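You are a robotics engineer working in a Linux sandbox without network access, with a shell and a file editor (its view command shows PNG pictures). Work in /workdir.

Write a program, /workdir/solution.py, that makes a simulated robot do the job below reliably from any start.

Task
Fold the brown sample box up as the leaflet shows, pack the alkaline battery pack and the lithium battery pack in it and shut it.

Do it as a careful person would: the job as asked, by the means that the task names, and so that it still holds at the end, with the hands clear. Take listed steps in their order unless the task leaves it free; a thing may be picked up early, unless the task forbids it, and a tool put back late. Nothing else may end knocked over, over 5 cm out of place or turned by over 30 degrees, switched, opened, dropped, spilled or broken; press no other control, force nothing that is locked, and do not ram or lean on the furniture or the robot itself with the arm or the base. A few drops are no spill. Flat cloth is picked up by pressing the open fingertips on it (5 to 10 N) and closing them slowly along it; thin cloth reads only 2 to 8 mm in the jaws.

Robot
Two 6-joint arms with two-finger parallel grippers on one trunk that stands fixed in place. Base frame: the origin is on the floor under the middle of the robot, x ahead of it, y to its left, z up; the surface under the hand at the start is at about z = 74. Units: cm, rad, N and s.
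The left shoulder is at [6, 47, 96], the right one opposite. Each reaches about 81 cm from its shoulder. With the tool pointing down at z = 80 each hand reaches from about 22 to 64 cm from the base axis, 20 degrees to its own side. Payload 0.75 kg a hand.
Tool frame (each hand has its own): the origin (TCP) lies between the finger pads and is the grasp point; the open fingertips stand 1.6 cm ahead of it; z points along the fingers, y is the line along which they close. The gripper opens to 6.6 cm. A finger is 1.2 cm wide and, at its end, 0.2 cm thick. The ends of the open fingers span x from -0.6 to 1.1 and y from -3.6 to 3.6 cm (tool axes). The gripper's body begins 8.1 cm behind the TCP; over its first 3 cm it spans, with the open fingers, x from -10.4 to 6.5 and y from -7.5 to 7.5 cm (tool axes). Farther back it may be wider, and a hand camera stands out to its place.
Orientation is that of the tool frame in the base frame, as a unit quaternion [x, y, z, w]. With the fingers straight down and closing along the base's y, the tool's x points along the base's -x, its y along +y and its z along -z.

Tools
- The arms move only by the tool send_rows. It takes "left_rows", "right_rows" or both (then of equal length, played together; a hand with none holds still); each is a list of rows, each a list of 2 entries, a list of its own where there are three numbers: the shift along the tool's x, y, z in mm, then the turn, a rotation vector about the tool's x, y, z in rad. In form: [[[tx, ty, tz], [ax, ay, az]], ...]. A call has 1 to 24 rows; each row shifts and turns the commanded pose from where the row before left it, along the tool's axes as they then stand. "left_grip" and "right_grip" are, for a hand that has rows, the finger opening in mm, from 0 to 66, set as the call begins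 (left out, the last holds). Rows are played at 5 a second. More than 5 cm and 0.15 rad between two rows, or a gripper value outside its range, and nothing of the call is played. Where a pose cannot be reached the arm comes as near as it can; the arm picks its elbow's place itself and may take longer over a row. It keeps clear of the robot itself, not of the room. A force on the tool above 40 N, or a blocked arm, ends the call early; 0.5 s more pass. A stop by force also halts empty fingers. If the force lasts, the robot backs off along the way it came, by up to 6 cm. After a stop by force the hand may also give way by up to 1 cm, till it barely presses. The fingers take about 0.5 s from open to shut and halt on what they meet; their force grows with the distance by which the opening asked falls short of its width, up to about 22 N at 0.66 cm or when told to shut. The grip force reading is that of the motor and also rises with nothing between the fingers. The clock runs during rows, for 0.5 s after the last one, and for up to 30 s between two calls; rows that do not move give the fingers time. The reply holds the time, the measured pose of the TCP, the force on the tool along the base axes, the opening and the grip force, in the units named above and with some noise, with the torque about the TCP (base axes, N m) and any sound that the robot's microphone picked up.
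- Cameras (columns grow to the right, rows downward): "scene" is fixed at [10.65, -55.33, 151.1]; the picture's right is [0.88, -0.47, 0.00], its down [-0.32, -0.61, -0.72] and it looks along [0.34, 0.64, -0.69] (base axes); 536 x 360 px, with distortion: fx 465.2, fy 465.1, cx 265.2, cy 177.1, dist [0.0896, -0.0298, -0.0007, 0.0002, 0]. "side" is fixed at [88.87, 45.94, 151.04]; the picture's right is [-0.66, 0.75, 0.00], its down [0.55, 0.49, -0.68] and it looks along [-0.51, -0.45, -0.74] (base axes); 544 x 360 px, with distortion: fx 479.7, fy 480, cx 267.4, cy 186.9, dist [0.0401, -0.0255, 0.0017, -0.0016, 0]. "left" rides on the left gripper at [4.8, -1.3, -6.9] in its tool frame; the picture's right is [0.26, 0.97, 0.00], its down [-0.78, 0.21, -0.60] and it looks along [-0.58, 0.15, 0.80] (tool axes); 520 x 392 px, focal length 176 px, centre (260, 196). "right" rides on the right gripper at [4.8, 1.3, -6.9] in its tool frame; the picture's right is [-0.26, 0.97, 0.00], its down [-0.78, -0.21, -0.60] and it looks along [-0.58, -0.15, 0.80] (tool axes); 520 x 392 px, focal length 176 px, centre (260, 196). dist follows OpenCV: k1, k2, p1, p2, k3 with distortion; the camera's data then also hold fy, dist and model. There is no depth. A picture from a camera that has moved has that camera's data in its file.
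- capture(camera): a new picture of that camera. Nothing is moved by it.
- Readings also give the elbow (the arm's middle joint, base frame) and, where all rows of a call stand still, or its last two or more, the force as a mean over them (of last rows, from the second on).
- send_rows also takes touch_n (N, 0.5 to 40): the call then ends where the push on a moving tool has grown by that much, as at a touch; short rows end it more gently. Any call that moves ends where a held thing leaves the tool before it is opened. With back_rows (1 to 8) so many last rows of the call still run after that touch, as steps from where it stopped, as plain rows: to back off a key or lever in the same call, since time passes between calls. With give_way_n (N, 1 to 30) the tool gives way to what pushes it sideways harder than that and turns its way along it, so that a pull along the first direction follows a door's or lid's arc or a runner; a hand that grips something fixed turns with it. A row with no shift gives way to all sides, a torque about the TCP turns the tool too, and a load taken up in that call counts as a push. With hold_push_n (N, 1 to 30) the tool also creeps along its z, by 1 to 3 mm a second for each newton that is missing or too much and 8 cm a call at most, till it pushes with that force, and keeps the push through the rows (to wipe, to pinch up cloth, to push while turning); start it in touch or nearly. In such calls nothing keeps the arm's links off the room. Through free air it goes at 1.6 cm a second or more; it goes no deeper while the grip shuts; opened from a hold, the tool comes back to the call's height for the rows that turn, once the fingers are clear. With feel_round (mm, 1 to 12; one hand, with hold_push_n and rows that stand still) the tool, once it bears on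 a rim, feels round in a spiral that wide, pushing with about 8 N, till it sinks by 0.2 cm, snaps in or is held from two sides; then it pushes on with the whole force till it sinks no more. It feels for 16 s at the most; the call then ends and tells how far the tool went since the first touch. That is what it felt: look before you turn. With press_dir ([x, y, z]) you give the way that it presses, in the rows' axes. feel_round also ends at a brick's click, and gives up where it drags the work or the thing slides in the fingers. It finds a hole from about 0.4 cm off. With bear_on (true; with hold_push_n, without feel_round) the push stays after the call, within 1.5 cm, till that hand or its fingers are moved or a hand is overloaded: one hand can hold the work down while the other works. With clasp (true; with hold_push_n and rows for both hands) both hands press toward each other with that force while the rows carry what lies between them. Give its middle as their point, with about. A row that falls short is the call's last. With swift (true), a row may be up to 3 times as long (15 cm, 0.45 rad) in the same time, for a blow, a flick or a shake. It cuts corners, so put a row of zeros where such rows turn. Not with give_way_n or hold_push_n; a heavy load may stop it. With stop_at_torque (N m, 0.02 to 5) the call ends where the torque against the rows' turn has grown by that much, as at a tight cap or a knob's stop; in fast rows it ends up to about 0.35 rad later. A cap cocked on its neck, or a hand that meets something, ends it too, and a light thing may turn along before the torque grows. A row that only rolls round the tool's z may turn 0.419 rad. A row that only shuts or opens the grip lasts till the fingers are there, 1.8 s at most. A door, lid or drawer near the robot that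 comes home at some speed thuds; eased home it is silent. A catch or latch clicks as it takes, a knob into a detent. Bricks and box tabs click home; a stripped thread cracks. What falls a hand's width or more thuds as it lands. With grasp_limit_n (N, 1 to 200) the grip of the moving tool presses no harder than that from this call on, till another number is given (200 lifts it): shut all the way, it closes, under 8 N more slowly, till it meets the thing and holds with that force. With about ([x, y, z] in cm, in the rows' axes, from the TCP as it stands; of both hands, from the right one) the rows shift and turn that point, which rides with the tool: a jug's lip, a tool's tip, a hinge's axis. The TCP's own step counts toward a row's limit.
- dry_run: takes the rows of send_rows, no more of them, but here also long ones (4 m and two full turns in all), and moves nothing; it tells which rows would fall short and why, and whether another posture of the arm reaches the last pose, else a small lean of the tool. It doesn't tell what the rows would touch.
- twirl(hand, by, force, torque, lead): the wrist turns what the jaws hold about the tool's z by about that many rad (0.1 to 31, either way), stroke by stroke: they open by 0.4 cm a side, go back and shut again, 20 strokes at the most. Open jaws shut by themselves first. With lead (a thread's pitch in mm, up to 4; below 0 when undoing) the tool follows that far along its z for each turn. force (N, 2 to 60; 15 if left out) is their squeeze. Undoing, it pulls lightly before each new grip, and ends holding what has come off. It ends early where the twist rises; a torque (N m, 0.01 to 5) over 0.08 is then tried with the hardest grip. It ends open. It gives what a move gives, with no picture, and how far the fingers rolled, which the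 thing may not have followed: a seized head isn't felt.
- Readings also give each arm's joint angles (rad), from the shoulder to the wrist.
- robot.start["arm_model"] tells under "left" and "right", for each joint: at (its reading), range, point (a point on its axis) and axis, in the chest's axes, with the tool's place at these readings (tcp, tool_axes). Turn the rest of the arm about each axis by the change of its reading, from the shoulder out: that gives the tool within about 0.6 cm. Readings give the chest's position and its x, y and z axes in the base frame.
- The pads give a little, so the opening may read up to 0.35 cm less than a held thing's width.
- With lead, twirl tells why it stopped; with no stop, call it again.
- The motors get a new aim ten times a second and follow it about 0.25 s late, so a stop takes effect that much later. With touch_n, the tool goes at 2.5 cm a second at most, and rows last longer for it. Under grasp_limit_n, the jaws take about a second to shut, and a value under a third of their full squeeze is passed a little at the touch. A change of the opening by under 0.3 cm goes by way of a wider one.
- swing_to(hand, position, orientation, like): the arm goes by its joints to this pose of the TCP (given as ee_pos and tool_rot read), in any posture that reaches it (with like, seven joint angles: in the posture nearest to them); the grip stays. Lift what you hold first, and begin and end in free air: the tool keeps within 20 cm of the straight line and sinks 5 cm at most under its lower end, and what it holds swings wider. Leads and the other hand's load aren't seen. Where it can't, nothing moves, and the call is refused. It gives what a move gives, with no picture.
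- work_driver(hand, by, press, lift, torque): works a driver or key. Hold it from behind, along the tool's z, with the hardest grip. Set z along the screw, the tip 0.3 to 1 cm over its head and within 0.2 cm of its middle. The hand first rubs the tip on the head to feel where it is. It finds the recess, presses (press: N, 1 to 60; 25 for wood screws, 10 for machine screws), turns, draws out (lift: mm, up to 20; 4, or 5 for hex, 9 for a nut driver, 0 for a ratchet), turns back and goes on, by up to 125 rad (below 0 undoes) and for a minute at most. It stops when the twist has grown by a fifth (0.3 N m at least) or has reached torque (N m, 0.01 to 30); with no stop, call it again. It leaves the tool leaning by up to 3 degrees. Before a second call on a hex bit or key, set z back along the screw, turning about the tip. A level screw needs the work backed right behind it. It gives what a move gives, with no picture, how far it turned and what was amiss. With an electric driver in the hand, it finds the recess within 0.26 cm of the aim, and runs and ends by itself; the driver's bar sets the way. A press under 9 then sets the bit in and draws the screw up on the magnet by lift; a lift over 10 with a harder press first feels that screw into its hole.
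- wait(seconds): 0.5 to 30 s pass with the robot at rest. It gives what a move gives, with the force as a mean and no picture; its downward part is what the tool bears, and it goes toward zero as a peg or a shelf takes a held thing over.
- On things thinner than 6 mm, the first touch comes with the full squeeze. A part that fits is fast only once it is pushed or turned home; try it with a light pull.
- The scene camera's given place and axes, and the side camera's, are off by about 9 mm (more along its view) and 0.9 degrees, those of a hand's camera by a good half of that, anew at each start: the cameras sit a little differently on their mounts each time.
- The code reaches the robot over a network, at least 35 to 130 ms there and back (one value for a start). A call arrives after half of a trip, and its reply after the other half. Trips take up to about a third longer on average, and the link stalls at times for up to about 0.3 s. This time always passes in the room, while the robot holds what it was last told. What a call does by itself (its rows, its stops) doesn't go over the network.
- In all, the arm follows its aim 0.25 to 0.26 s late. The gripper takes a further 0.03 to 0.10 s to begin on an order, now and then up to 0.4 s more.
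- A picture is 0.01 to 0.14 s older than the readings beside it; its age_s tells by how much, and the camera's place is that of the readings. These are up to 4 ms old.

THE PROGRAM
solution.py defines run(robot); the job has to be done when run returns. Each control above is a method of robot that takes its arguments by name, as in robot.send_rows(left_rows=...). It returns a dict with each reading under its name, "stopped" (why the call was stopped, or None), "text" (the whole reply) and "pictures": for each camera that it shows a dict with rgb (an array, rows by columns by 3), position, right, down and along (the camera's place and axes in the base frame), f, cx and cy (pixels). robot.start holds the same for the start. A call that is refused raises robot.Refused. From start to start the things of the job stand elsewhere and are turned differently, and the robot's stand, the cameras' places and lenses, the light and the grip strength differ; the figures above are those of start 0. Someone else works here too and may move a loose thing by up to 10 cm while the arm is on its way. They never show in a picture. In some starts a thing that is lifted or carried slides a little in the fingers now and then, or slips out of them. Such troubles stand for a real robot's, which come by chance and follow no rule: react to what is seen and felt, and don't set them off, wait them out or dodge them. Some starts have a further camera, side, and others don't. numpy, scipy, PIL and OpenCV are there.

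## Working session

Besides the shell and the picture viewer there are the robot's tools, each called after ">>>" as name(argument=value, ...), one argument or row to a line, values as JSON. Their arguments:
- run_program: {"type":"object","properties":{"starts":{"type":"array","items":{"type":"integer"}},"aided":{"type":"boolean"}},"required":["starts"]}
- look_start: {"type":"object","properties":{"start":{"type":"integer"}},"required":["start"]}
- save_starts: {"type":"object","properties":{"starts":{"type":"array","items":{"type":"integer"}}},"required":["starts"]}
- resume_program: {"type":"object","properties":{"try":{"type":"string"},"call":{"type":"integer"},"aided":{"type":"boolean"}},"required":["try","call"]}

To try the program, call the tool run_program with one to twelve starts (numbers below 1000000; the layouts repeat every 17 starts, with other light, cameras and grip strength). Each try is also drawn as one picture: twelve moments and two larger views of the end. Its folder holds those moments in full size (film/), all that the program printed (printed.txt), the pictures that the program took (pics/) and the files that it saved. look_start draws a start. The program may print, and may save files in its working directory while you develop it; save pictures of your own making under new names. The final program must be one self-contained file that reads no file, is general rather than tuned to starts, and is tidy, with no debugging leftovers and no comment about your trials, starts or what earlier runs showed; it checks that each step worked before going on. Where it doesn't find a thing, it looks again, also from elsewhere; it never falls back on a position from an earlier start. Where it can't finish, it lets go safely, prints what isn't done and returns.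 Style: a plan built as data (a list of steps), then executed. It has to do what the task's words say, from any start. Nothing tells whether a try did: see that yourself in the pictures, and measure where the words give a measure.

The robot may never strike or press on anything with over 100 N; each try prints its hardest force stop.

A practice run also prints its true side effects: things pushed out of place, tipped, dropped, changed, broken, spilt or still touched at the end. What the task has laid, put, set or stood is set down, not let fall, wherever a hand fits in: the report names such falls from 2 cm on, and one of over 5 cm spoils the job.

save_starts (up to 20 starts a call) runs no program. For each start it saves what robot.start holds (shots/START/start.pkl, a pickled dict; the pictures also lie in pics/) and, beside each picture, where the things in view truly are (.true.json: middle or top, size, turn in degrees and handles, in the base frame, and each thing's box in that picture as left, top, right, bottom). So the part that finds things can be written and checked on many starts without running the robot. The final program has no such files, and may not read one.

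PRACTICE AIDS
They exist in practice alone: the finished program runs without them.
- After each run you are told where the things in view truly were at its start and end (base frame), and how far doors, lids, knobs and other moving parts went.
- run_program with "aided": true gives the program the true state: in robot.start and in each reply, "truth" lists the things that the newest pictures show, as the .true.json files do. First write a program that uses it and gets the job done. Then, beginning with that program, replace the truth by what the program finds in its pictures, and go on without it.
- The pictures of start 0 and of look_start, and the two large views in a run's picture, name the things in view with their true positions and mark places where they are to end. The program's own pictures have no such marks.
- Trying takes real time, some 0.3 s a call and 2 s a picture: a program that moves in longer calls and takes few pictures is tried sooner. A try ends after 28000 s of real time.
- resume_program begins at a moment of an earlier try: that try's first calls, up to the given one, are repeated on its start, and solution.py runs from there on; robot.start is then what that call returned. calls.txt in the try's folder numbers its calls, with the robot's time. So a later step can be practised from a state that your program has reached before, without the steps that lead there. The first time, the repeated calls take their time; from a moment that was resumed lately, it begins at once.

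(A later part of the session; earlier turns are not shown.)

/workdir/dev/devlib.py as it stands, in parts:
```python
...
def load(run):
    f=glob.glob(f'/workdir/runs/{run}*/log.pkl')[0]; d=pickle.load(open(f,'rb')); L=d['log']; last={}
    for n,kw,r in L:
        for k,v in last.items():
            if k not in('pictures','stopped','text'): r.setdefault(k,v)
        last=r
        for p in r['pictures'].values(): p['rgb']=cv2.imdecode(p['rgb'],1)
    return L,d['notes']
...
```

```bash
cd /workdir/dev; cat a_geom.py e_move.py
```

```text
"""Fold the sample box, pack both battery packs in it and shut it.

Lengths are in cm, hinge angles in degrees. The box frame has its origin on the
table under the middle of the box's floor, y toward the lid and z up.
"""
import re

import cv2
import numpy as np
from scipy.ndimage import gaussian_filter, map_coordinates
from scipy.spatial.transform import Rotation

HANDS = ("left", "right")
TABLE_Z = 74.0
EX, EY, EZ = np.eye(3)


class Failed(Exception):
    """A step could not be done."""


# ---------------------------------------------------------------- geometry

def unit(v):
    v = np.asarray(v, float)
    return v / np.linalg.norm(v)


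def skew(v):
    return np.array([[0, -v[2], v[1]], [v[2], 0, -v[0]], [-v[1], v[0], 0]])


def turn(rotvec):
    """Rotation matrix of a rotation vector."""
    k = skew(rotvec)
    a = np.linalg.norm(rotvec)
    if a < 1e-9:
        return np.eye(3) + k
    return np.eye(3) + np.sin(a) / a * k + (1 - np.cos(a)) / a ** 2 * k @ k


def rotvec_of(rot):
    return Rotation.from_matrix(rot).as_rotvec()


def pose(position=(0, 0, 0), rot=np.eye(3)):
    t = np.eye(4)
    t[:3, :3], t[:3, 3] = rot, position
    return t


def inverse(t):
    return pose(-t[:3, :3].T @ t[:3, 3], t[:3, :3].T)


def apply(t, points):
    return np.asarray(points, float) @ t[:3, :3].T + t[:3, 3]


def about(point, rotvec):
    """The turn by rotvec about an axis through point."""
    rot = turn(rotvec)
    return pose(point - rot @ point, rot)


def nudge(six):
    return pose(six[:3], turn(six[3:]))


def gap(a, b):
    """Shift and turn that lead from pose a to pose b, along the outer axes."""
    return np.r_[b[:3, 3] - a[:3, 3], rotvec_of(b[:3, :3] @ a[:3, :3].T)]


def blend(a, b, share):
    d = gap(a, b) * share
    return pose(a[:3, 3] + d[:3], turn(d[3:]) @ a[:3, :3])


def sind(degrees):
    return np.sin(np.radians(degrees))


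def cosd(degrees):
    return np.cos(np.radians(degrees))


# ---------------------------------------------------------------- the blank

CARD = 0.25
SIDE_X, END_Y, EAR_Y, WALL = 8.15, 7.65, 7.38, 3.7
TOP_Y, INNER_Y, LID_Y, FLAP_Y, WING_X = -11.35, -12.05, 11.35, 25.6, 7.8


def both_halves(half):
    return half + [(-x, y) for x, y in reversed(half)]


def blank_panels():
    """name -> (parent, point on the hinge, hinge axis, outline when flat)."""
    panels = {
        "floor": (None, (0, 0), EX, both_halves([(SIDE_X, -END_Y), (SIDE_X, END_Y)])),
        "front": ("floor", (0, -END_Y), -EX, both_halves([(8.28, TOP_Y), (8.28, -END_Y)])),
        "top": ("front", (0, TOP_Y), -EX, both_halves([(7.88, INNER_Y), (7.93, TOP_Y)])),
        "inner": ("top", (0, INNER_Y), -EX, both_halves(
            [(2.75, -15.42), (2.9, -15.7), (6.1, -15.7), (6.25, -15.42), (7.63, -15.42), (7.88, INNER_Y)])),
        "back": ("floor", (0, END_Y), EX, both_halves([(8.25, END_Y), (8.25, LID_Y)])),
        "lid": ("back", (0, LID_Y), EX, both_halves([(WING_X, LID_Y), (WING_X, FLAP_Y)])),
        "flap": ("lid", (0, FLAP_Y), EX, both_halves([(7.33, FLAP_Y), (6.1, 28.5)])),
    }
    ear = [(8.47, EAR_Y), (11.73, EAR_Y), (11.73, 9.95), (10.72, 11.85), (8.47, 11.85)]
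    wing = [(WING_X, 12.05), (8.4, 12.15), (9.2, 12.7), (10.1, 13.75), (10.7, 15.0),
            (10.7, 23.85), (WING_X, 25.0)]
    for s in (1, -1):
        side = [(SIDE_X, -EAR_Y), (11.9, -EAR_Y), (11.9, EAR_Y), (SIDE_X, EAR_Y)]
        panels["side", s] = ("floor", (s * SIDE_X, 0), -s * EY, [(s * x, y) for x, y in side])
        panels["wing", s] = ("lid", (s * WING_X, 0), -s * EY, [(s * x, y) for x, y in wing])
        for e in (1, -1):
            panels["ear", s, e] = (("side", s), (0, e * EAR_Y), e * EX, [(s * x, e * y) for x, y in ear])
    return panels


PANELS = blank_panels()
NAMES = list(PANELS)
HINGES = NAMES[1:]
SLOTS = [[(s * x, y) for x, y in ((2.68, -7.13), (6.33, -7.13), (6.33, -6.65), (2.68, -6.65))] for s in (1, -1)]


def hinge_point(name):
    return np.array([*PANELS[name][1], CARD / 2])


def panel_poses(angles):
    """Where each panel is carried from its flat place, in the box frame."""
    poses = {"floor": np.eye(4)}
    for name in HINGES:
        parent, _, axis, _ = PANELS[name]
        poses[name] = poses[parent] @ about(hinge_point(name), np.radians(angles.get(name, 0)) * axis)
    return poses


def lineage(name):
    """The hinges between the floor and this panel."""
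    return [] if name == "floor" else lineage(PANELS[name][0]) + [name]


# ---------------------------------------------------------------- moving

STIFFNESS = np.array([150, 265, 230, 40, 50, 30]) * 100.0    # N cm / rad
FRICTION = np.radians([0.2, 0.35, 0.58, 0.3, 0.33, 0.3])
LOADED_FRICTION = np.radians([0, 1.0, 0, 0, 0, 0])
DROOP = np.radians([0, 1.4, 0.9, 0, 0, 0])


class Aim:
    """A pose that a tool is to truly reach, at so many cm a row, pressing with a force (N, base axes)."""

    def __init__(self, tool, pace=3.0, press=(0, 0, 0), by_joints=False):
        self.tool, self.pace, self.press, self.by_joints = tool, pace, np.array(press, float), by_joints


class Arm:
    """Turns aims into rows, leading each joint by the angle that its friction holds it back."""

    def __init__(self, world, hand, q):
        self.world, self.hand, self.chain = world, hand, world.chains[hand]
        self.lag = np.zeros((2, 6))
        self.restart(q, self.chain.forward(q))

    def restart(self, q, command):
        self.q, self.command, self.way, self.press = q, command, np.zeros(6), np.zeros(3)

    def lead(self, q, way, press):
        levers = self.chain.weight_levers(q)
        tool, points, axes = self.chain.links(q)
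        torque = np.cross(axes, apply(tool, [TIP_X, 0, TIP_Z]) - points) @ press
        learnt = (self.lag[0] * (1 - way) + self.lag[1] * (1 + way)) / 2
        return way * (FRICTION + LOADED_FRICTION * np.abs(levers)) - DROOP * levers + learnt + torque / STIFFNESS

    def posture(self, tool):
        """The readings for a tool pose, with the elbow up and the wrist bent down, and the miss."""
        heading = np.arctan2(*(tool[:2, 3] - self.chain.points[0, :2])[::-1])
        roll = (heading - np.arctan2(*-tool[1::-1, 0]) + np.pi) % (2 * np.pi) - np.pi
        sign = self.chain.axes[0, 2]
        guess = np.array([sign * heading, 0.3, 1.2, 0, 1.4, sign * np.clip(roll, -2.6, 2.6)])
        return self.world.readings_for(self.hand, tool, guess)

    def stations(self, aims, q):
        """The joint readings and force for each row along the aims."""
        here, press, out = self.world.tool(self.hand, q), self.press, []
        for aim in aims:
            d = gap(here, aim.tool)
            if aim.by_joints:
                goal, miss = self.posture(aim.tool)
                if miss > 0.3:
                    raise Failed(f"the {self.hand} hand cannot reach {np.round(aim.tool[:3, 3], 1)}")
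                count = int(max(np.linalg.norm(d[:3]) / aim.pace, np.abs(goal - q).max() / 0.125)) + 1
                out += [(p, aim.press) for p in np.linspace(q, goal, count + 1)[1:]]
                here, press, q = aim.tool, aim.press, goal
                continue
            count = int(np.ceil(max(np.linalg.norm(d[:3]) / aim.pace, np.linalg.norm(d[3:]) / min(0.11, 0.1 * aim.pace),
                                    np.linalg.norm(aim.press - press) / 4, 0.5)))
            for share in np.arange(1, count + 1) / count:
                q, miss = self.world.readings_for(self.hand, blend(here, aim.tool, share), q)
                if miss > 0.3:
                    raise Failed(f"the {self.hand} hand cannot reach {np.round(aim.tool[:3, 3], 1)}")
                out.append((q, press + share * (aim.press - press)))
            here, press = aim.tool, aim.press
        return out

    def commands(self, stations, q):
        """The commanded poses that bring the arm from readings q through the stations."""
        out, way = [], self.way
        for target, press in stations:
            way = np.clip(way + (target - q) / 0.001, -1, 1)
            q = target
            out.append((self.chain.forward(q + self.lead(q, way, press)), q, way, press))
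        return out

    def learn(self, before, q):
        """Take in how far the joints that just ran freely have fallen short."""
        ran = (np.abs(self.way) == 1) & ((q - before) * self.way > 0.004)
        short = np.clip(self.q - q, -0.01, 0.01) * ran
        self.lag += 0.5 * short * np.array([self.way < 0, self.way > 0])


def row_between(a, b):
    step = inverse(a) @ b
    return [(10 * step[:3, 3]).tolist(), rotvec_of(step[:3, :3]).tolist()]


class Rig:
    """The robot, driven by true poses."""

    def __init__(self, robot):
        self.robot, self.carrying = robot, False
        self.world = World(robot.start)
        self.read(robot.start)
        self.arms = {hand: Arm(self.world, hand, self.joints[hand]) for hand in HANDS}

    def read(self, reply):
        self.reply = reply
        self.joints = {hand: np.array(reply[hand + "_joint angles"])[JOINTS] for hand in HANDS}
        self.widths = {hand: reply[hand + "_gripper_width"] for hand in HANDS}

    def tool(self, hand):
        return self.world.tool(hand, self.joints[hand])

    def measured(self, hand):
        return pose(self.reply[hand + "_ee_pos"], Rotation.from_quat(self.reply[hand + "_tool_rot"]).as_matrix())

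    def wait(self, seconds):
        self.read(self.robot.wait(seconds=seconds))

    def view(self, camera):
        return View(camera, self.robot.capture(camera=camera)["pictures"][camera], self.joints, self.widths)

    def swing(self, hand, target):
        """Go through free air by the joints; afterwards the commanded pose is known."""
        arm = self.arms[hand]
        q, _ = arm.posture(target)
        command = arm.chain.forward(q)
        self.read(self.robot.swing_to(hand=hand, position=command[:3, 3].tolist(),
                                      orientation=Rotation.from_matrix(command[:3, :3]).as_quat().tolist(),
                                      like=np.insert(q, 2, 0).tolist()))
        arm.restart(q, command)

    def move(self, aims, grips=None, free=False, **options):
        """Play {hand: [Aim, ...]} together; grips gives {hand: opening in cm}."""
        plans = {hand: arm.commands(arm.stations(aims[hand], self.joints[hand]), self.joints[hand]) if hand in aims
                 else [(arm.command, arm.q, arm.way, arm.press)] for hand, arm in self.arms.items()}
        rows = [{hand: plan[min(i, len(plan) - 1)] for hand, plan in plans.items()}
                for i in range(max(len(plan) for plan in plans.values()))]
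        options.update({hand + "_grip": 10 * width for hand, width in (grips or {}).items()})
        while rows:
            before, rows = self.joints, self.shortened(rows)
            hands = [hand for hand in HANDS if hand in aims or not np.allclose(rows[-1][hand][0], self.arms[hand].command)]
            rows = rows[self.play(hands, rows[:24], options):]
            for hand in aims if free else ():
                self.arms[hand].learn(before[hand], self.joints[hand])

    def shortened(self, rows):
        """The same rows, with those that are too long cut up."""
        last, out = {hand: arm.command for hand, arm in self.arms.items()}, []
        for row in rows:
            steps = [gap(last[hand], state[0]) for hand, state in row.items()]
            count = int(max(max(np.linalg.norm(d[:3]) / 4.8, np.linalg.norm(d[3:]) / 0.145) for d in steps)) + 1
            for share in np.arange(1, count + 1) / count:
                out.append({hand: (blend(last[hand], state[0], share), *state[1:]) for hand, state in row.items()})
            last = {hand: state[0] for hand, state in row.items()}
        return out

    def play(self, hands, rows, options):
        """Send rows and tell how many were done. Card that slides out between the fingers only interrupts them."""
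        call = dict(options)
        for hand in hands:
            arm = self.arms[hand]
            call[hand + "_rows"] = []
            for row in rows:
                call[hand + "_rows"].append(row_between(arm.command, row[hand][0]))
                arm.command, arm.q, arm.way, arm.press = row[hand]
        self.read(self.robot.send_rows(**call))
        trouble = self.reply["stopped"] or ("out of reach" in self.reply["text"] and "out of reach")
        if not trouble:
            return len(rows)
        for hand in HANDS if self.reply["stopped"] else hands:
            self.arms[hand].restart(self.joints[hand], self.measured(hand))
        row = re.search(r"row (\d+).*left the tool", trouble)
        if row is None or self.carrying:
            raise Failed(f"a move was stopped: {trouble}")
        return min(int(row[1]), len(rows)) - 1
```

```bash
cd /workdir/dev; cat g_hands.py rec.py; cat lg.sh an9.py mont.py t3.py
```

```text
# ---------------------------------------------------------------- working at the box

PAD_X, PAD_HALF = 0.15, 0.75
HOLD, CREASE_TORQUE = 18.0, 27.0
NONE = np.zeros(3)


def tilt(lean):
    return turn(np.radians(np.cross(EZ, lean)))


class Stance:
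    """How a hand stands: the side that its camera is on, the degrees by which it leans back from the camera
    and over to a side, its opening, and the side of the finger whose tip is meant."""

    def __init__(self, camera, back=0.0, over=NONE, width=0.0, finger=NONE):
        x = unit(camera)
        self.rot = tilt(over) @ tilt(-back * x) @ np.column_stack([x, np.cross(x, EZ), -EZ])
        self.width = width
        self.tip = np.array([PAD_X, np.sign(self.rot[:, 1] @ finger) * width / 2, TIP_Z])

    def tool_at(self, point):
        return pose(point + PAD_HALF * abs(self.rot[2, 0]) * EZ - self.rot @ self.tip, self.rot)

    def point_of(self, tool):
        return apply(tool, self.tip) - PAD_HALF * abs(tool[2, 0]) * EZ


def pointing(tip, ahead, camera):
    """The tool pose with the fingertips' middle at tip, the fingers pointing ahead and the camera to that side."""
    z = unit(ahead)
    y = unit(np.cross(z, camera))
    rot = np.column_stack([np.cross(y, z), y, z])
    return pose(tip - rot @ [PAD_X, 0, TIP_Z], rot)


class Lever:
    """A flat stretch of card that turns about one hinge, cut across at a place along that hinge.

    With a length below zero it is the stretch on the floor's side of the hinge."""

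    def __init__(self, hinge, length, station=0.0):
        axis = PANELS[hinge][2]
        self.hinge, self.length, self.out = hinge, abs(length), np.sign(length) * np.cross(EZ, axis)
        self.pivot = hinge_point(hinge) + station * np.abs(axis)

    def ray(self, angle):
        return cosd(angle) * self.out + sind(angle) * EZ

    def edge(self, angle):
        return self.pivot + self.length * self.ray(angle)


class Hands:
    """The two hands' moves in the box frame. The bow hand works at the front wall, the stern hand at the lid."""

    def __init__(self, rig):
        self.rig, self.world = rig, rig.world
        self.bow, self.stern = HANDS if np.cos(self.world.part("box")[5]) < 0 else HANDS[::-1]
        self.near = EX if self.bow == "left" else -EX
        self.inward = {self.bow: EY, self.stern: -EY}
        self.holding = {}

    def aim_at(self, tool, pace=3.0, press=NONE, by_joints=False):
        box = self.world.box()
        return Aim(box @ tool, pace, box[:3, :3] @ press, by_joints)

    def aim(self, stance, point, pace=3.0, press=NONE, by_joints=False):
        return self.aim_at(stance.tool_at(np.array(point, float)), pace, press, by_joints)

    def touch(self, hand, point, pace=3.0, press=NONE, by_joints=False):
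        """An aim for the shut fingertips at a point in the base frame, leaning as far as the reach needs."""
        inward = (self.world.chains[hand].points[0] - point) * [1, 1, 0]
        lean = np.clip(2.8 * (np.linalg.norm(inward) - 53), 0, 42)
        return Aim(Stance(inward, -lean).tool_at(point), pace, press, by_joints)

    def where(self, hand, stance):
        return stance.point_of(inverse(self.world.box()) @ self.rig.tool(hand))

    def follow(self, hand, *aims, width=None, free=False):
        self.rig.move({hand: aims}, None if width is None else {hand: width}, free=free)

    def rise(self, hand, height):
        """Aims that take the push off a hand where it is and lift its fingertips to a height."""
        tool = self.rig.tool(hand)
        now = apply(tool, [PAD_X, 0, TIP_Z])[2] - TABLE_Z
        self.holding.pop(hand, None)
        if now > height - 0.5:
            return []
        clear = pose(max(4.5 - now, 0) * EZ) @ tool
        return [Aim(tool, 1.0), Aim(clear, 2.0), Aim(clear @ pose((height - max(now, 4.5)) / tool[2, 2] * EZ))]

    def come(self, hand, stance, point, height=9.0):
        """Bring a hand over the walls to a point in free air."""
        point = np.array(point, float)
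        above = point + stance.rot[:, 2] * max(height - point[2], 0) / stance.rot[2, 2]
        self.follow(hand, *self.rise(hand, height), self.aim(stance, above, 4.0, by_joints=True), free=False)
        self.follow(hand, self.aim(stance, point), width=stance.width, free=True)

    def stand_aside(self, hand, y, height=10.0):
        stance = Stance(self.inward[hand], 25, width=self.rig.widths[hand])
        if abs(y) - np.sign(y) * self.where(hand, stance)[1] > 1.0 or hand in self.holding:
            self.come(hand, stance, (0, y, height), height)

    def hold(self, hand, x, y, width=6.0, back=25.0, surface=CARD):
        """Pin the card to the table with the open fingertips."""
        if hand in self.holding and tuple(self.holding[hand][1][:2]) == (x, y):
            return
        stance, point = Stance(self.inward[hand], back, width=width), np.array([x, y, surface])
        self.come(hand, stance, (x, y, 5))
        self.look(hand)
        self.follow(hand, self.aim(stance, point + 0.8 * EZ, 2.0), self.aim(stance, point, 0.5),
                    self.aim(stance, point, 0.5, -HOLD * EZ))
        self.holding[hand] = stance, point

    def clamp(self, hand, foot):
        """Take a side between the fingers, which sets it upright, and press the box down there."""
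        stance, out = Stance(self.inward[hand], 25, width=4.0), np.sign(foot[0]) * EX
        self.come(hand, stance, foot + 0.7 * out + 5.5 * EZ)
        self.look(hand)
        self.follow(hand, self.aim(stance, foot + 0.5 * out + 0.9 * EZ, 1.5))
        self.follow(hand, *[self.aim(stance, foot + 0.7 * EZ, 0.3)] * 4, width=0)
        self.follow(hand, self.aim(stance, foot + CARD * EZ, 0.5, -HOLD * EZ))
        self.holding[hand] = stance, foot + CARD * EZ

    def slide(self, hand, distance):
        """Draw the box along the table with the hand that holds it, till it is that far ahead of the robot."""
        shift = distance - self.world.box()[0, 3]
        if abs(shift) > 1.0:
            tool = pose(shift * EX) @ self.rig.tool(hand)
            self.follow(hand, Aim(self.rig.tool(hand), 1.0, -10 * EZ), Aim(tool, 1.0, 4 * np.sign(shift) * EX - 10 * EZ),
                        Aim(tool, 1.0, -HOLD * EZ))
            self.world.x[self.world.index["box"][0]] += shift
            self.world.box_may_have_moved(0.7, 0.04)

    def braced(self, hand, *aims):
        """Follow aims while the other hand holds against half of their last push."""
        holder = self.bow if hand == self.stern else self.stern
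        brace = self.aim(*self.holding[holder])
        brace.press = -0.5 * aims[-1].press * [1, 1, 0] - HOLD * EZ
        self.rig.move({hand: aims, holder: [brace]})

    def stroke(self, hand, stance, lever, start, top, pushes, dwell):
        """Set a finger's pad against a panel's edge, carry the edge up its arc, hold it there and let it back.

        pushes tells, as (angle, N), how hard the pad bears on the edge; at first only friction lifts it."""
        def push(angle):
            return np.interp(angle, *zip(*pushes))

        self.come(hand, stance, lever.edge(start) + lever.out + 4.5 * EZ)
        self.look(hand)
        reach = np.interp(start, (0, 90), (0.8, 1.3))
        depth = min(lever.edge(start)[2], 1.2)
        touch = lever.edge(start) - depth * EZ
        low = -4 * EZ if depth < 0.6 else NONE
        self.follow(hand, self.aim(stance, touch + reach * lever.out + EZ, 2.0),
                    self.aim(stance, touch + reach * lever.out, 0.5, low))
        self.braced(hand, self.aim(stance, touch, 0.4, low - push(start) * lever.out))

        def station(angle, bearing):
            across = np.interp(angle - start, (0, 15), (0, CREASE_TORQUE * np.interp(angle, (40, 90, 130, 145), (1, 0.6, 0.6, 1.7))))
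            press = across / lever.length * lever.ray(angle + 90) - push(angle) * lever.ray(angle)
            tip = lever.edge(angle) - min(depth, lever.length / 4) * lever.ray(max(angle, 80))
            pace = lever.length * np.interp(angle - start, (2, 8, 60), (0.03, 0.08, 0.16))
            return self.aim(stance, tip, pace if bearing else 2 * pace, press * bearing)

        count = int((top - start) / 8) + 2
        self.braced(hand, *[station(a, 1) for a in np.linspace(start + 2, top, count)])
        self.rig.wait(dwell)
        rest = 0.35 * (top - 10)
        self.braced(hand, *[station(a, 0) for a in np.linspace(top - 5, rest, count // 3 + 2)],
                    self.aim(stance, lever.edge(rest) + 1.5 * lever.out), self.aim(stance, lever.edge(rest) + 1.5 * lever.out + 4 * EZ))
import pickle, traceback, builtins, base64
RESUME = None
np.set_printoptions(precision=2, suppress=True, linewidth=200)
LOGF = open('log.txt', 'w')
def say(*a):
    builtins.print(*a, file=LOGF, flush=True)
class Rec:
    """development wrapper: logs every call"""
    def __init__(s, robot):
        s._r = robot; s.start = robot.start; s.Refused = robot.Refused; s.log = [('start', {}, s._slim(robot.start))]; s.notes = {}; s.truth = {}; s.clock = 0; s.base = 0; s._t(robot.start)
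    def _t(s, r):
        s.clock = r.get('clock', s.clock)
        s.fresh = {t['name'].replace('brown sample box', '').strip(): t for t in r.get('truth', [])}
        s.truth.update(s.fresh)
    def _slim(s, r):
        o = {k: v for k, v in r.items() if k not in ('pictures',)}
        o['pictures'] = {c: dict(p) for c, p in r.get('pictures', {}).items()}
        for p in o['pictures'].values():
            p['rgb'] = cv2.imencode('.png', p['rgb'])[1]
        return o
    def __getattr__(s, n):
        def f(**kw):
            r = getattr(s._r, n)(**kw); s.log.append((n, kw, s._slim(r))); s._t(r); s.heard(r); return r
        return f
    def heard(s, r):
        for l in r.get('text', '').split('\n'):
            if l.strip() and not re.match(r'(left|right)[_ ]|clock|chest|truth|pict|taken', l) and 'camera' not in l: say('  !!', len(s.log) - 1 + s.base, l[:110])
    def save(s):
        pickle.dump({'log': s.log, 'notes': s.notes}, open('log.pkl', 'wb'))
    def state(s):
        T = s.fresh
        a = ' '.join('%s=%.0f' % (''.join(w[0] for w in n.split()) + n[-1] * (n[-4:] == 'flap'), t['now']) for n, t in sorted(T.items()) if 'now' in t and abs(t['now']) > 1.5)
        x = T.get('')
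        return '#%d t%.0f %s | %s' % (s.base + len(s.log) - 1, s.clock, x and '%.1f %.1f %.0f%s' % (*x['centre'][:2], x['yaw'], ' tilt%s' % x['tilt'] if x['tilt'] else ''), a)
TRUE_NAME = {'front wall': 'front', 'wall top': 'top', 'inner wall': 'inner', 'back wall': 'back', 'lid': 'lid', 'lid flap': 'flap'}
for _n, _s in (('right', 1), ('left', -1)):
    TRUE_NAME.update({_n + ' side': ('side', _s), _n + ' lid wing': ('wing', _s), _n + ' front ear': ('ear', _s, -1), _n + ' back ear': ('ear', _s, 1)})
def true_box(T):
    t = T['']; yaw = np.radians(t['yaw']); c = np.array(t['centre'][:2])
    return c[0], c[1], yaw
#!/bin/bash
for d in /workdir/runs/$1*; do echo "== $d"; grep -v '^ *\(File\|~\|\^\|self\|s\.\|say\|Job\|try\|raise\|Traceback\|\.\.\.\)' $d/log.txt | cut -c1-${W:-200} | tail -${2:-40}; done
from devlib import *
L,N=load(sys.argv[1]); w=World(L[0][2] if 'arm_model' in L[0][2] else None); h=sys.argv[2]
a,b=int(sys.argv[3]),int(sys.argv[4]) if len(sys.argv)>4 else len(L)
for k in range(a,b):
    n,kw,r=L[k]
    ks=[i for i in N if isinstance(i,int) and i<=k]
    if ks: w.x=N[max(ks)][0]
    if n=='capture': continue
    B=w.box(); T=inverse(B)@w.tool(h,np.array(r[h+'_joint angles'])[JOINTS]); wd=r[h+'_gripper_width']
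    print(k,n,len(kw.get(h+'_rows',[])),*sorted([apply(T,[PAD_X,s*wd/2,TIP_Z]) for s in (1,-1)],key=lambda p:p[1]),'z',T[:3,2],'w',wd,'F',B[:3,:3].T@r[h+'_ft_force'],'g',r[h+'_grasp_force'],r['stopped'] and r['stopped'][:30], [l for l in r['text'].split('\n') if 'ound' in l or 'lick' in l])
import sys,cv2,numpy as np,glob,os
# usage: mont.py run scale cols names...
run=glob.glob(f'/workdir/runs/{sys.argv[1]}*')[0]; sc=float(sys.argv[2]); cols=int(sys.argv[3])
names=sys.argv[4:] or sorted(os.path.basename(f)[:-4] for f in glob.glob(run+'/pics/*.png') if not os.path.basename(f).startswith('000'))
ims=[]
for n in names:
    for f in sorted(glob.glob(f'{run}/pics/{n}*.png') or glob.glob(f'{run}/{n}*.png')):
        im=cv2.imread(f); c=np.zeros((392,560,3),np.uint8); h,w=min(392,im.shape[0]),min(560,im.shape[1]); c[:h,:w]=im[:h,:w]
        c=cv2.resize(c,None,fx=sc,fy=sc,interpolation=cv2.INTER_CUBIC if sc>1 else cv2.INTER_AREA)
        c=(255*(c/255.)**0.8).astype(np.uint8)
        cv2.putText(c,os.path.basename(f)[:-4],(4,14),0,.5,(0,255,255),1); ims.append(c)
while len(ims)%cols: ims.append(np.zeros_like(ims[0]))
cv2.imwrite('/workdir/v/a.png',np.vstack([np.hstack(ims[i:i+cols]) for i in range(0,len(ims),cols)]))
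from devlib import *
import re
L,N=load(sys.argv[1]); ks=set()
for i,(n,kw,r) in enumerate(L):
    ks|=set(r)
    for l in r.get('text','').split('\n'):
        if not re.match(r'(left|right)_|clock|chest|truth|pict',l) and l.strip() and 'camera' not in l: print(i,l[:200])
print(ks)
```

```bash
cd /workdir; ls; ls start0/pics; python3 - <<'E'
import json,glob
for f in sorted(glob.glob('/workdir/shots/6/pics/*scene*.true.json')):
    for t in json.load(open(f)) if isinstance(json.load(open(f)),list) else json.load(open(f)).get('things',[]):
        print(t)
E
ls runs | tail -5; ls runs/037_start6; cat runs/037_start6/printed.txt | tail -20
```

```text
__pycache__
dev
pics
runs
shots
solution.py
start0
v
000_left.json
000_left.png
000_right.json
000_right.png
000_scene.json
000_scene.png
000_side.json
000_side.png
{'name': 'brown sample box', 'centre': [43.4, -2.2, 74.1], 'size': [16.3, 15.3, 0.3], 'yaw': -176.0, 'tilt': 0, 'foot_top_z': [74.0, 74.3], 'box': [193, 191, 292, 255]}
{'name': 'alkaline battery pack', 'centre': [34.4, 30.0, 74.9], 'size': [10.8, 5.0, 1.9], 'yaw': 106.0, 'tilt': 0, 'foot_top_z': [74.0, 75.9], 'box': [150, 139, 188, 168]}
{'name': 'brown sample box inside', 'top': [43.4, -2.4, 74.3], 'size': [13.6, 11.6], 'yaw': -176.0}
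{'name': 'lithium battery pack', 'centre': [49.7, 22.7, 74.9], 'size': [10.8, 5.0, 1.9], 'yaw': 64.0, 'tilt': 0, 'foot_top_z': [74.0, 75.9], 'box': [219, 142, 244, 170]}
{'name': 'brown sample box right side', 'centre': [33.4, -2.9, 74.1], 'moves': 'turns', 'axis': [-0.07, 1.0, 0.0], 'pivot': [35.3, -2.8, 74.1], 'now': 0.0, 'shut_open': [90.0, 0.0], 'box': [177, 211, 219, 261]}
{'name': 'brown sample box right front ear', 'centre': [32.7, 6.6, 74.1], 'handles': [[33.0, 8.4, 74.1]], 'moves': 'turns', 'axis': [1.0, 0.07, 0.0], 'pivot': [32.8, 4.4, 74.1], 'now': 0.0, 'shut_open': [90.0, 0.0], 'box': [175, 200, 192, 216]}
{'name': 'brown sample box right back ear', 'centre': [34.1, -12.3, 74.1], 'handles': [[34.7, -13.8, 74.1]], 'moves': 'turns', 'axis': [-1.0, -0.07, 0.0], 'pivot': [33.9, -10.2, 74.1], 'now': 0.0, 'shut_open': [90.0, 0.0], 'box': [201, 254, 225, 274]}
{'name': 'brown sample box front wall', 'centre': [42.7, 7.3, 74.1], 'moves': 'turns', 'axis': [1.0, 0.07, 0.0], 'pivot': [42.8, 5.4, 74.1], 'now': -0.0, 'shut_open': [90.0, 0.0], 'box': [188, 183, 259, 211]}
{'name': 'brown sample box back wall', 'centre': [44.1, -11.7, 74.1], 'moves': 'turns', 'axis': [-1.0, -0.07, 0.0], 'pivot': [44.0, -9.8, 74.1], 'now': -0.0, 'shut_open': [90.0, 0.0], 'box': [219, 230, 301, 268]}
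{'name': 'brown sample box wall top', 'centre': [42.6, 9.5, 74.1], 'moves': 'turns', 'axis': [1.0, 0.07, 0.0], 'pivot': [42.6, 9.1, 74.1], 'now': 0.0, 'shut_open': [90.0, 0.0], 'box': [188, 182, 252, 201]}
{'name': 'brown sample box inner wall', 'centre': [42.4, 11.6, 74.1], 'handles': [[42.3, 12.6, 74.1]], 'moves': 'turns', 'axis': [1.0, 0.07, 0.0], 'pivot': [42.5, 9.8, 74.1], 'now': 0.0, 'shut_open': [90.0, 0.0], 'box': [185, 175, 251, 199]}
{'name': 'brown sample box left side', 'centre': [53.4, -1.5, 74.1], 'moves': 'turns', 'axis': [0.07, -1.0, 0.0], 'pivot': [51.5, -1.6, 74.1], 'now': 0.0, 'shut_open': [90.0, 0.0], 'box': [260, 188, 306, 229]}
{'name': 'brown sample box right lid wing', 'centre': [35.7, -21.6, 74.1], 'handles': [[35.1, -22.4, 74.1]], 'moves': 'turns', 'axis': [-0.07, 1.0, 0.0], 'pivot': [37.1, -21.2, 74.1], 'now': 0.0, 'shut_open': [90.0, 0.0], 'box': [222, 269, 259, 324]}
{'name': 'yellow t-shirt', 'centre': [61.5, 42.0, 75.1], 'corners': [[50.6, 51.3, 75.4], [50.4, 32.1, 75.0], [72.8, 31.4, 74.9], [72.7, 52.0, 74.7]], 'top_z': 77.2, 'own_corners': [[73.5, 44.4, 75.3], [73.3, 37.8, 74.9], [64.7, 35.0, 74.9], [64.8, 49.2, 75.1]], 'lies_open': 0.27, 'neck': [74.0, 42.2, 74.8], 'box': [210, 96, 297, 140]}
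{'name': 'brown sample box lid', 'centre': [44.8, -20.7, 74.1], 'moves': 'turns', 'axis': [-1.0, -0.07, 0.0], 'pivot': [44.2, -13.5, 74.1], 'now': -0.0, 'shut_open': [90.0, 0.0], 'box': [228, 242, 340, 325]}
{'name': 'brown sample box left front ear', 'centre': [52.7, 8.1, 74.1], 'handles': [[51.8, 9.7, 74.1]], 'moves': 'turns', 'axis': [1.0, 0.07, 0.0], 'pivot': [52.9, 5.8, 74.1], 'now': 0.0, 'shut_open': [90.0, 0.0], 'box': [253, 179, 273, 192]}
033_start6
034_start6
035_start6
036_start6
037_start6
calls.txt
film
film.png
log.pkl
log.txt
pics
printed.txt
solution.py
 line 978, in fold
    raise Failed(f"the {lever.hinge} does not stay up")
<run_path>.Failed: the back does not stay up
```

```bash
cd /workdir/dev; W=190 ./lg.sh 037 400 | grep -v '^   look' | sed -n '1,200p' | tail -75
```

```text
== /workdir/runs/037_start6
STEP 12 crimp ('top', -0.5, (18, 92, 7), 5)
  r 0.0 5.5 0.7 e -0.2 -0.0 -0.2 F -3 -1 20 #181 t423 37.5 -0.6 -178 | fw=45 lbe=85 lfe=88 ls=82 rbe=91 rfe=92 rs=92
  l -0.0 -10.4 2.9 e 0.0 -0.1 -0.0 F 6 -7 5 #185 t428 37.5 -0.6 -178 | fw=45 lbe=85 lfe=88 ls=82 rbe=91 rfe=92 rs=92
  l -0.0 -10.4 2.9 e 0.1 0.1 0.1 F 6 -6 6 #186 t430 37.5 -0.6 -178 | fw=44 iw=5 lbe=85 lfe=88 ls=82 rbe=91 rfe=92 rs=92 wt=11
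  l -0.0 -11.2 1.5 e 0.0 0.1 0.0 F 6 -10 8 #187 t432 37.4 -0.6 -178 | fw=17 iw=5 lbe=85 lfe=88 ls=82 rbe=91 rfe=92 rs=92 wt=95
  l -0.0 -11.1 1.7 e 0.1 0.0 -0.2 F -7 8 -3 #189 t440 37.4 -0.7 -178 | fw=18 lbe=85 lfe=88 ls=82 rbe=90 rfe=92 rs=92 wt=56
  l -0.0 -12.8 7.5 e 0.2 0.2 -0.1 F -7 7 -5 #190 t442 37.4 -0.7 -178 | fw=28 lbe=85 lfe=88 ls=82 rbe=90 rfe=92 rs=92 wt=55
MARK 13 #191 t442 37.4 -0.7 -178 | fw=28 lbe=85 lfe=88 ls=82 rbe=90 rfe=92 rs=92 wt=55
STEP 13 set_front ()
  l -0.0 -9.2 1.6 e -0.0 -0.1 -0.1 F -1 1 5 #195 t448 37.4 -0.7 -178 | fw=28 lbe=85 lfe=88 ls=82 rbe=90 rfe=92 rs=92 wt=55
  l -0.0 -8.3 1.6 e 0.2 0.8 0.3 F 7 -9 3 #196 t450 37.1 -0.9 -178 | fw=33 lbe=85 lfe=88 ls=82 rbe=90 rfe=92 rs=92 wt=55
  l -0.0 -5.1 3.9 e 0.1 0.1 -0.1 F 8 -15 1 #197 t454 37.1 -0.9 -179 | fw=85 lbe=85 lfe=89 ls=82 rbe=90 rfe=92 rs=92 wt=55
  l -0.0 -9.9 6.6 e 0.2 -0.1 -0.3 F -2 2 -7 #199 t462 37.2 -0.9 -179 | fw=48 lbe=85 lfe=88 ls=82 rbe=90 rfe=92 rs=92 wt=54
MARK 14 #200 t462 37.2 -0.9 -179 | fw=48 lbe=85 lfe=88 ls=82 rbe=90 rfe=92 rs=92 wt=54
STEP 14 lock_front ()
  l 0.0 -7.8 3.9 e -0.1 0.3 0.3 F 5 -7 7 #204 t470 37.1 -1.1 -179 | fw=72 iw=3 lbe=85 lfe=88 ls=82 rbe=90 rfe=92 rs=92 wt=77
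  l 0.0 -7.1 3.8 e 0.0 0.2 0.2 F 6 -10 6 #205 t472 37.0 -1.1 -179 | fw=81 iw=3 lbe=85 lfe=88 ls=82 rbe=90 rfe=92 rs=92 wt=73
  l 0.0 -6.8 3.6 e -0.1 0.1 -0.0 F 5 -6 6 #206 t473 37.0 -1.1 -179 | fw=84 iw=8 lbe=85 lfe=93 ls=87 rbe=90 rfe=92 rs=92 wt=87
  l 0.0 -6.6 2.9 e -0.1 -0.0 0.1 F 6 -9 14 #207 t475 37.0 -1.1 -179 | fw=88 iw=17 lbe=85 lfe=96 ls=92 rbe=90 rfe=92 rs=92 wt=97
  l -0.0 -6.6 1.9 e 0.4 -0.0 -0.8 F 5 -6 6 #208 t476 37.0 -1.1 -179 | fw=88 iw=51 lbe=85 lfe=91 ls=92 rbe=90 rfe=91 rs=92 wt=98
  !! 209 stopped in row 4 (left hand): the held thing left the tool; the commanded pose is now the measured one
  l 0.0 -6.9 1.2 e 0.4 0.2 -0.1 F -3 8 -8 #210 t479 37.0 -1.0 -179 tilt1 | fw=88 iw=70 lbe=85 lfe=89 ls=89 rbe=90 rfe=89 rs=92 wt=90
  l 0.0 -7.2 0.9 e 0.3 0.4 0.3 F -3 6 -0 #211 t480 37.1 -1.0 -179 tilt1 | fw=88 iw=84 lbe=85 lfe=89 ls=88 rbe=90 rfe=89 rs=92 wt=81
  l 0.0 -7.4 0.8 e 0.2 0.2 0.1 F 1 0 7 #212 t482 37.1 -1.1 -180 | fw=90 iw=109 lbe=85 lfe=90 ls=88 rbe=90 rfe=90 rs=92 wt=71
  l 0.2 -7.1 0.9 e 0.1 -0.1 -0.2 F -4 6 0 #214 t487 37.1 -1.1 -180 | fw=90 iw=107 lbe=85 lfe=90 ls=88 rbe=90 rfe=90 rs=92 wt=70
  l 0.2 -7.3 7.1 e -0.3 0.4 1.0 F 0 -0 -6 #215 t488 37.1 -1.1 -180 | fw=90 iw=107 lbe=85 lfe=90 ls=88 rbe=90 rfe=90 rs=92 wt=70
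MARK 15 #216 t488 37.1 -1.1 -180 | fw=90 iw=107 lbe=85 lfe=90 ls=88 rbe=90 rfe=90 rs=92 wt=70
STEP 15 press_roll ()
  l 0.0 -7.2 4.1 e 0.0 -0.4 0.0 F -5 6 18 #220 t496 37.1 -1.1 -180 | fw=89 iw=107 lbe=85 lfe=89 ls=88 rbe=90 rfe=90 rs=92 wt=70
  l 0.0 -8.7 9.1 e -0.1 0.3 1.0 F -8 9 -3 #222 t501 37.1 -1.1 -180 | fw=89 iw=106 lbe=85 lfe=89 ls=88 rbe=90 rfe=90 rs=92 wt=70
MARK 16 #223 t501 37.1 -1.1 -180 | fw=89 iw=106 lbe=85 lfe=89 ls=88 rbe=90 rfe=90 rs=92 wt=70
STEP 16 raise_back ()
  l -0.0 2.0 0.6 e 0.0 0.0 -0.0 F -5 7 13 #229 t511 37.1 -1.0 -180 | fw=52 iw=62 lbe=85 lfe=87 ls=83 rbe=90 rfe=89 rs=92 wt=55
  r -0.0 27.1 0.4 e -0.2 -0.3 0.4 F 3 1 5 #233 t518 37.1 -1.0 -180 | fw=52 iw=62 lbe=85 lfe=87 ls=83 rbe=90 rfe=89 rs=92 wt=55
  r -0.0 26.3 0.4 e -0.1 -1.0 0.5 F 8 4 2 #234 t519 37.0 -0.8 -180 | fw=52 iw=62 lbe=85 lfe=87 ls=82 rbe=90 rfe=89 rs=92 wt=55
  r -0.0 6.2 21.2 e 0.1 -0.2 0.9 F 8 9 -4 #235 t524 37.0 -0.8 -180 | fw=52 iw=62 lbe=85 lfe=87 ls=82 rbe=90 rfe=89 rs=92 wt=55
  r -0.0 25.5 14.1 e -0.1 0.1 0.5 F 0 -1 -6 #237 t532 36.9 -0.6 -180 | fw=52 iw=62 lbe=85 lfe=87 ls=82 rbe=90 rfe=89 rs=92 wt=55
  r 0.0 27.1 0.4 e 0.0 -0.2 0.2 F 5 2 4 #242 t537 36.9 -0.5 -180 | fw=52 iw=62 lbe=85 lfe=87 ls=82 rbe=90 rfe=89 rs=92 wt=55
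  r -0.0 26.3 0.4 e -0.0 -0.4 0.2 F 8 9 4 #243 t538 36.8 -0.2 -180 | fw=51 iw=62 lbe=85 lfe=87 ls=82 rbe=90 rfe=89 rs=92 wt=55
  r -0.0 4.3 21.4 e 0.1 -0.1 0.6 F 8 11 -5 #244 t542 36.8 -0.2 -180 | fw=51 iw=62 lbe=85 lfe=87 ls=82 rbe=90 rfe=89 rs=92 wt=55
  r 0.0 25.2 14.6 e -0.2 0.1 0.7 F -0 0 -6 #246 t550 36.8 -0.2 -180 | fw=51 iw=62 lbe=85 lfe=87 ls=82 rbe=90 rfe=89 rs=92 wt=55
  r -0.0 27.1 0.4 e 0.1 -0.1 0.1 F -3 -1 7 #251 t555 36.8 -0.2 -180 | fw=51 iw=62 lbe=85 lfe=87 ls=82 rbe=90 rfe=89 rs=92 wt=55
  r 0.0 26.3 0.4 e 0.1 -0.4 0.1 F 9 10 5 #252 t556 36.7 0.1 -179 | fw=51 iw=62 lbe=85 lfe=87 ls=82 rbe=90 rfe=89 rs=92 wt=55
  r -0.0 2.5 21.1 e 0.1 0.0 0.5 F 9 12 -3 #253 t561 36.8 0.2 -179 | fw=51 iw=62 lbe=85 lfe=87 ls=82 rbe=90 rfe=89 rs=92 wt=55
  r -0.0 24.8 15.2 e -0.3 0.1 0.5 F 1 -0 -6 #255 t569 36.8 0.2 -179 | fw=51 iw=62 lbe=85 lfe=87 ls=82 rbe=90 rfe=89 rs=92 wt=55
  r 0.0 27.1 0.4 e 0.3 -0.0 0.1 F 5 3 14 #260 t574 36.8 0.1 -179 | fw=51 iw=62 lbe=85 lfe=87 ls=82 rbe=90 rfe=89 rs=92 wt=55
  r -0.0 26.3 0.4 e 0.1 -0.4 0.1 F 11 12 10 #261 t575 36.7 0.4 -179 | fw=51 iw=62 lbe=85 lfe=87 ls=82 rbe=90 rfe=89 rs=92 wt=55
  r 0.0 2.5 21.1 e 0.3 -0.1 -0.0 F 10 11 -4 #262 t580 36.8 0.4 -178 | fw=51 iw=62 lbe=85 lfe=87 ls=82 rbe=90 rfe=89 rs=92 wt=55
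  r 0.0 24.8 15.2 e -0.2 0.1 0.6 F 1 -0 -6 #264 t588 36.9 0.4 -178 | fw=51 iw=62 lbe=85 lfe=87 ls=82 rbe=90 rfe=89 rs=92 wt=55
<run_path>.Failed: the back does not stay up
```

```bash
cd /workdir; ls runs/037_start6/pics | head -40; cat dev/devlib.py; cat dev/c_world.py
```

```text
223_left.json
223_left.png
226_right.json
226_right.png
230_left.json
230_left.png
238_left.json
238_left.png
241_left.json
241_left.png
248_left.json
248_left.png
251_left.json
251_left.png
265_left.json
265_left.png
268_left.json
268_left.png
272_left.json
272_left.png
277_left.json
277_left.png
282_right.json
282_right.png
288_right.json
288_right.png
291_right.json
291_right.png
298_right.json
298_right.png
301_right.json
301_right.png
307_right.json
307_right.png
310_right.json
310_right.png
317_right.json
317_right.png
import pickle, sys, glob, os, numpy as np, cv2
np.set_printoptions(precision=2,suppress=True,linewidth=200)
D='/workdir/dev/'
def source(files): return ''.join(open(D+f).read() for f in files)
def parts(): return sorted(os.path.basename(f) for f in glob.glob(D+'[a-z]_*.py'))
exec(compile(source(parts()),'sol','exec'))
def load(run):
    f=glob.glob(f'/workdir/runs/{run}*/log.pkl')[0]; d=pickle.load(open(f,'rb')); L=d['log']; last={}
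    for n,kw,r in L:
        for k,v in last.items():
            if k not in('pictures','stopped','text'): r.setdefault(k,v)
        last=r
        for p in r['pictures'].values(): p['rgb']=cv2.imdecode(p['rgb'],1)
    return L,d['notes']
def view_of(r,cam):
    return View(cam,r['pictures'][cam],{h:np.array(r[h+'_joint angles'])[JOINTS] for h in HANDS},{h:r[h+'_gripper_width'] for h in HANDS})
def overlay(w,v,x=None,S=2,mask=True):
    x=w.x if x is None else x
    im=cv2.resize(v.lens['rgb'][...,::-1],None,fx=S,fy=S,interpolation=cv2.INTER_CUBIC); im=(255*(im/255.)**.8).astype(np.uint8)
    m=robot_mask(w,v); e=Edges(w,v,x,m)
    for p,k in zip(e.pixels,e.kind): cv2.circle(im,tuple((((p+.5)*S-.5)*4).round().astype(int)),5,[(255,0,0),(0,160,0),(0,0,255)][k],-1,shift=2)
    if mask: cv2.drawContours(im,cv2.findContours(cv2.resize(m,None,fx=S,fy=S),cv2.RETR_LIST,cv2.CHAIN_APPROX_SIMPLE)[0],-1,(0,255,255),1)
    return im
def sheet(ims,cols,name='a'):
    H=max(i.shape[0] for i in ims);W=max(i.shape[1] for i in ims); out=np.zeros((H*-(-len(ims)//cols),W*cols,3),np.uint8)
    for k,i in enumerate(ims): out[k//cols*H:k//cols*H+i.shape[0],k%cols*W:k%cols*W+i.shape[1]]=i
    cv2.imwrite(f'/workdir/v/{name}.png',out)
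# ---------------------------------------------------------------- what the robot knows

def hand_camera_mount(hand):
    s = 1 if hand == "right" else -1
    right, along = unit([-0.2567 * s, 0.9665, 0]), unit([-0.5772, -0.1534 * s, 0.8021])
    down = unit(np.cross(along, right))
    return pose([4.75, 1.3 * s, -6.93], np.column_stack([np.cross(down, along), down, along]))


class View:
    """One picture, with its lens and the arm's readings when it was taken."""

    def __init__(self, camera, picture, joints, widths):
        self.camera, self.lens, self.joints, self.widths = camera, picture, joints, widths
        self.rgb = picture["rgb"].astype(np.float32)
        self.size = np.array(self.rgb.shape[1::-1])
        self.grey = gaussian_filter(self.rgb.mean(2), 0.7)
        self.warmth = gaussian_filter(self.rgb[..., 0] - self.rgb[..., 2], 0.7)

    def pixels(self, points):
        """Pixels of points that are given in the camera's frame."""
        lens = self.lens
        depth = np.maximum(points[..., 2], 0.3)
        x, y = points[..., 0] / depth, points[..., 1] / depth
        if "dist" in lens:
            k1, k2, p1, p2, k3 = lens["dist"]
            r = np.minimum(x * x + y * y, 1.5)
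            g = 1 + r * (k1 + r * (k2 + r * k3))
            x, y = x * g + 2 * p1 * x * y + p2 * (r + 2 * x * x), y * g + p1 * (r + 2 * y * y) + 2 * p2 * x * y
        return np.stack([lens["cx"] + lens["f"] * x, lens["cy"] + lens.get("fy", lens["f"]) * y], -1)

    def inside(self, pixels, margin=3):
        return ((pixels > margin) & (pixels < self.size - 1 - margin)).all(-1)


def sample(image, pixels):
    return map_coordinates(image, [pixels[..., 1], pixels[..., 0]], order=1, mode="nearest")


class World:
    """A Kalman filter over the arms' and cameras' errors, the box's pose and its hinges."""

    def __init__(self, start):
        self.chains = {hand: Chain(start, hand) for hand in HANDS}
        self.fixed = {name: pose(p["position"], Rotation.from_matrix(
            np.column_stack([p["right"], p["down"], p["along"]])).as_matrix())
            for name, p in start["pictures"].items() if name not in HANDS}
        spreads = {"box": [5, 5, 0.15, 0.001, 0.001, 0.3], "hinges": [0.2] * len(HINGES),
                   "jitter": [0.05] * 3 + [0.002] * 3}
        for hand in HANDS:
            spreads[hand, "offsets"] = [0.025, 0.02, 0.02, 0.05, 0.04, 0.05]
            spreads[hand, "sag"] = [1e-4, 0.015, 0.015, 0.02, 0.02, 1e-4]
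            spreads[hand] = [0.4, 0.4, 0.6] + [0.007] * 3
        for name in self.fixed:
            spreads[name] = [0.7, 0.7, 1.2] + [0.012] * 3
        ends = np.cumsum([len(s) for s in spreads.values()])
        self.index = {key: np.arange(end - len(s), end) for (key, s), end in zip(spreads.items(), ends)}
        self.spreads = spreads
        self.x = np.zeros(ends[-1])
        self.cov = np.diag(np.concatenate(list(spreads.values())) ** 2)

    def reset(self, index, values, spreads):
        self.x[index] = values
        self.cov[index, :] = self.cov[:, index] = 0
        self.cov[index, index] = np.square(spreads)

    def place_box(self, x, y, yaw, shift=3.0, twist=0.15):
        self.reset(self.index["box"][[0, 1, 5]], [x, y, yaw], [shift, shift, twist])

    def box_may_have_moved(self, shift, twist):
        index = self.index["box"][[0, 1, 5]]
        self.cov[index, index] += np.square([shift, shift, twist])

    def expect(self, name, angle, spread):
        self.reset(self.index["hinges"][[HINGES.index(name)]], [angle], [spread])

    def part(self, key, x=None):
        return (self.x if x is None else x)[self.index[key]]

    def angles(self, x=None):
        return dict(zip(HINGES, self.part("hinges", x)))

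    def box(self, x=None):
        b = self.part("box", x)
        return pose(b[:3] + TABLE_Z * EZ, turn([b[3], b[4], 0]) @ turn(b[5] * EZ))

    def joint_errors(self, hand, q, x=None):
        return self.part((hand, "offsets"), x) + self.part((hand, "sag"), x) * self.chains[hand].weight_levers(q)

    def tool(self, hand, q, x=None):
        """Where the tool truly is at these readings."""
        return self.chains[hand].forward(q + self.joint_errors(hand, q, x))

    def readings_for(self, hand, target, q):
        """The readings, near q, at which the tool truly is at target, and the miss."""
        errors = self.joint_errors(hand, q)
        true, miss = self.chains[hand].solve(target, q + errors)
        return true - self.joint_errors(hand, true - errors), miss

    def mount(self, hand, x=None):
        return hand_camera_mount(hand) @ nudge(self.part(hand, x))

    def camera(self, view, x=None):
        name = view.camera
        if name in HANDS:
            t = self.tool(name, view.joints[name], x) @ self.mount(name, x)
        else:
            t = self.fixed[name] @ nudge(self.part(name, x))
        return t @ nudge(self.part("jitter", x))

    def step(self, x, jac, residuals, weights):
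        """One Gauss-Newton step from x, with the filter's state as the prior."""
        info = jac.T @ (jac * weights[:, None])
        cov = np.linalg.solve(np.eye(len(x)) + self.cov @ info, self.cov)
        return self.x + cov @ (info @ (x - self.x) - jac.T @ (weights * residuals)), (cov + cov.T) / 2


def finger_edges(width):
    """Points on the fingers' outline as the hand camera sees it, their tangents, and a point within."""
    points, tangents, within = [], [], []
    for s in (1, -1):
        near = np.array([TIP_X + TIP_HALF, s * (width / 2 - 0.04), TIP_Z])
        far = near - 2 * TIP_HALF * EX
        up_near, up_far = np.array([0.189, s * 0.477, -1]), np.array([-0.332, s * 0.084, -1])
        for a, b in ((0.8 * near + 0.2 * far, 0.2 * near + 0.8 * far), (near + 0.3 * up_near, near + 2.2 * up_near),
                     (far + 0.3 * up_far, far + 2.8 * up_far)):
            points += list(np.linspace(a, b, 10))
            tangents += [b - a] * 10
            within += [(near + far + up_near + up_far) / 2] * 10
    return np.array(points), np.array(tangents), np.array(within)


def edge_normals(view, to_camera, points, tangents, outward):
    """Pixels of edge points, and the edges' normals in the picture."""
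    pixels = view.pixels(apply(to_camera, points))
    along = view.pixels(apply(to_camera, points + 0.02 * tangents)) - pixels
    normals = along[:, ::-1] * [1, -1] / (np.linalg.norm(along, axis=1)[:, None] + 1e-9)
    out = view.pixels(apply(to_camera, points + 0.02 * outward)) - pixels
    return pixels, normals * np.where((out * normals).sum(1) < 0, -1, 1)[:, None]


def calibrate_mount(world, view):
    """Find how a hand camera sits on its gripper from the open fingers in its picture."""
    hand = view.camera
    points, tangents, within = finger_edges(view.widths[hand])
    light = gaussian_filter(view.rgb.max(2), 0.6)
    shade = np.log(light + 25)
    to_camera = inverse(hand_camera_mount(hand))
    _, normals = edge_normals(view, to_camera, points, tangents, points - within)
    sideways = np.arange(-1.6, 1.6, 0.08)
    shifts = np.stack(np.meshgrid(sideways, sideways, np.arange(-2, 2.1, 0.25)), -1).reshape(-1, 3)
    pixels = view.pixels(apply(to_camera, points) - shifts[:, None])
    contrast = sample(shade, pixels + 2.5 * normals) - sample(shade, pixels - 2.5 * normals)
    x = world.x.copy()
    x[world.index[hand][:3]] = shifts[np.minimum(contrast, 0.5).mean(1).argmax()]
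    for reach in (6, 4, 3, 2, 2):
        pixels, normals = edge_normals(view, inverse(world.mount(hand, x)), points, tangents, points - within)
        offsets = np.arange(-reach, reach + 0.01, 0.1)
        line = pixels[:, None] + normals[:, None] * offsets[:, None]
        rise = sample(light, line + normals[:, None]) - sample(light, line - normals[:, None])
        miss = -offsets[rise.argmax(1)]
        jac = np.zeros((len(points), len(x)))
        for i in world.index[hand]:
            moved = view.pixels(apply(inverse(world.mount(hand, x + 1e-4 * (np.arange(len(x)) == i))), points))
            jac[:, i] = ((moved - pixels) * normals).sum(1) / 1e-4
        found = rise.max(1) > 10
        x, cov = world.step(x, jac, miss, found / (1 + (3 * miss / reach) ** 2) / 0.7 ** 2)
    if np.mean(found & (np.abs(miss) < 0.8)) < 0.7:
        return False
    world.x, world.cov = x, cov
    return True
```

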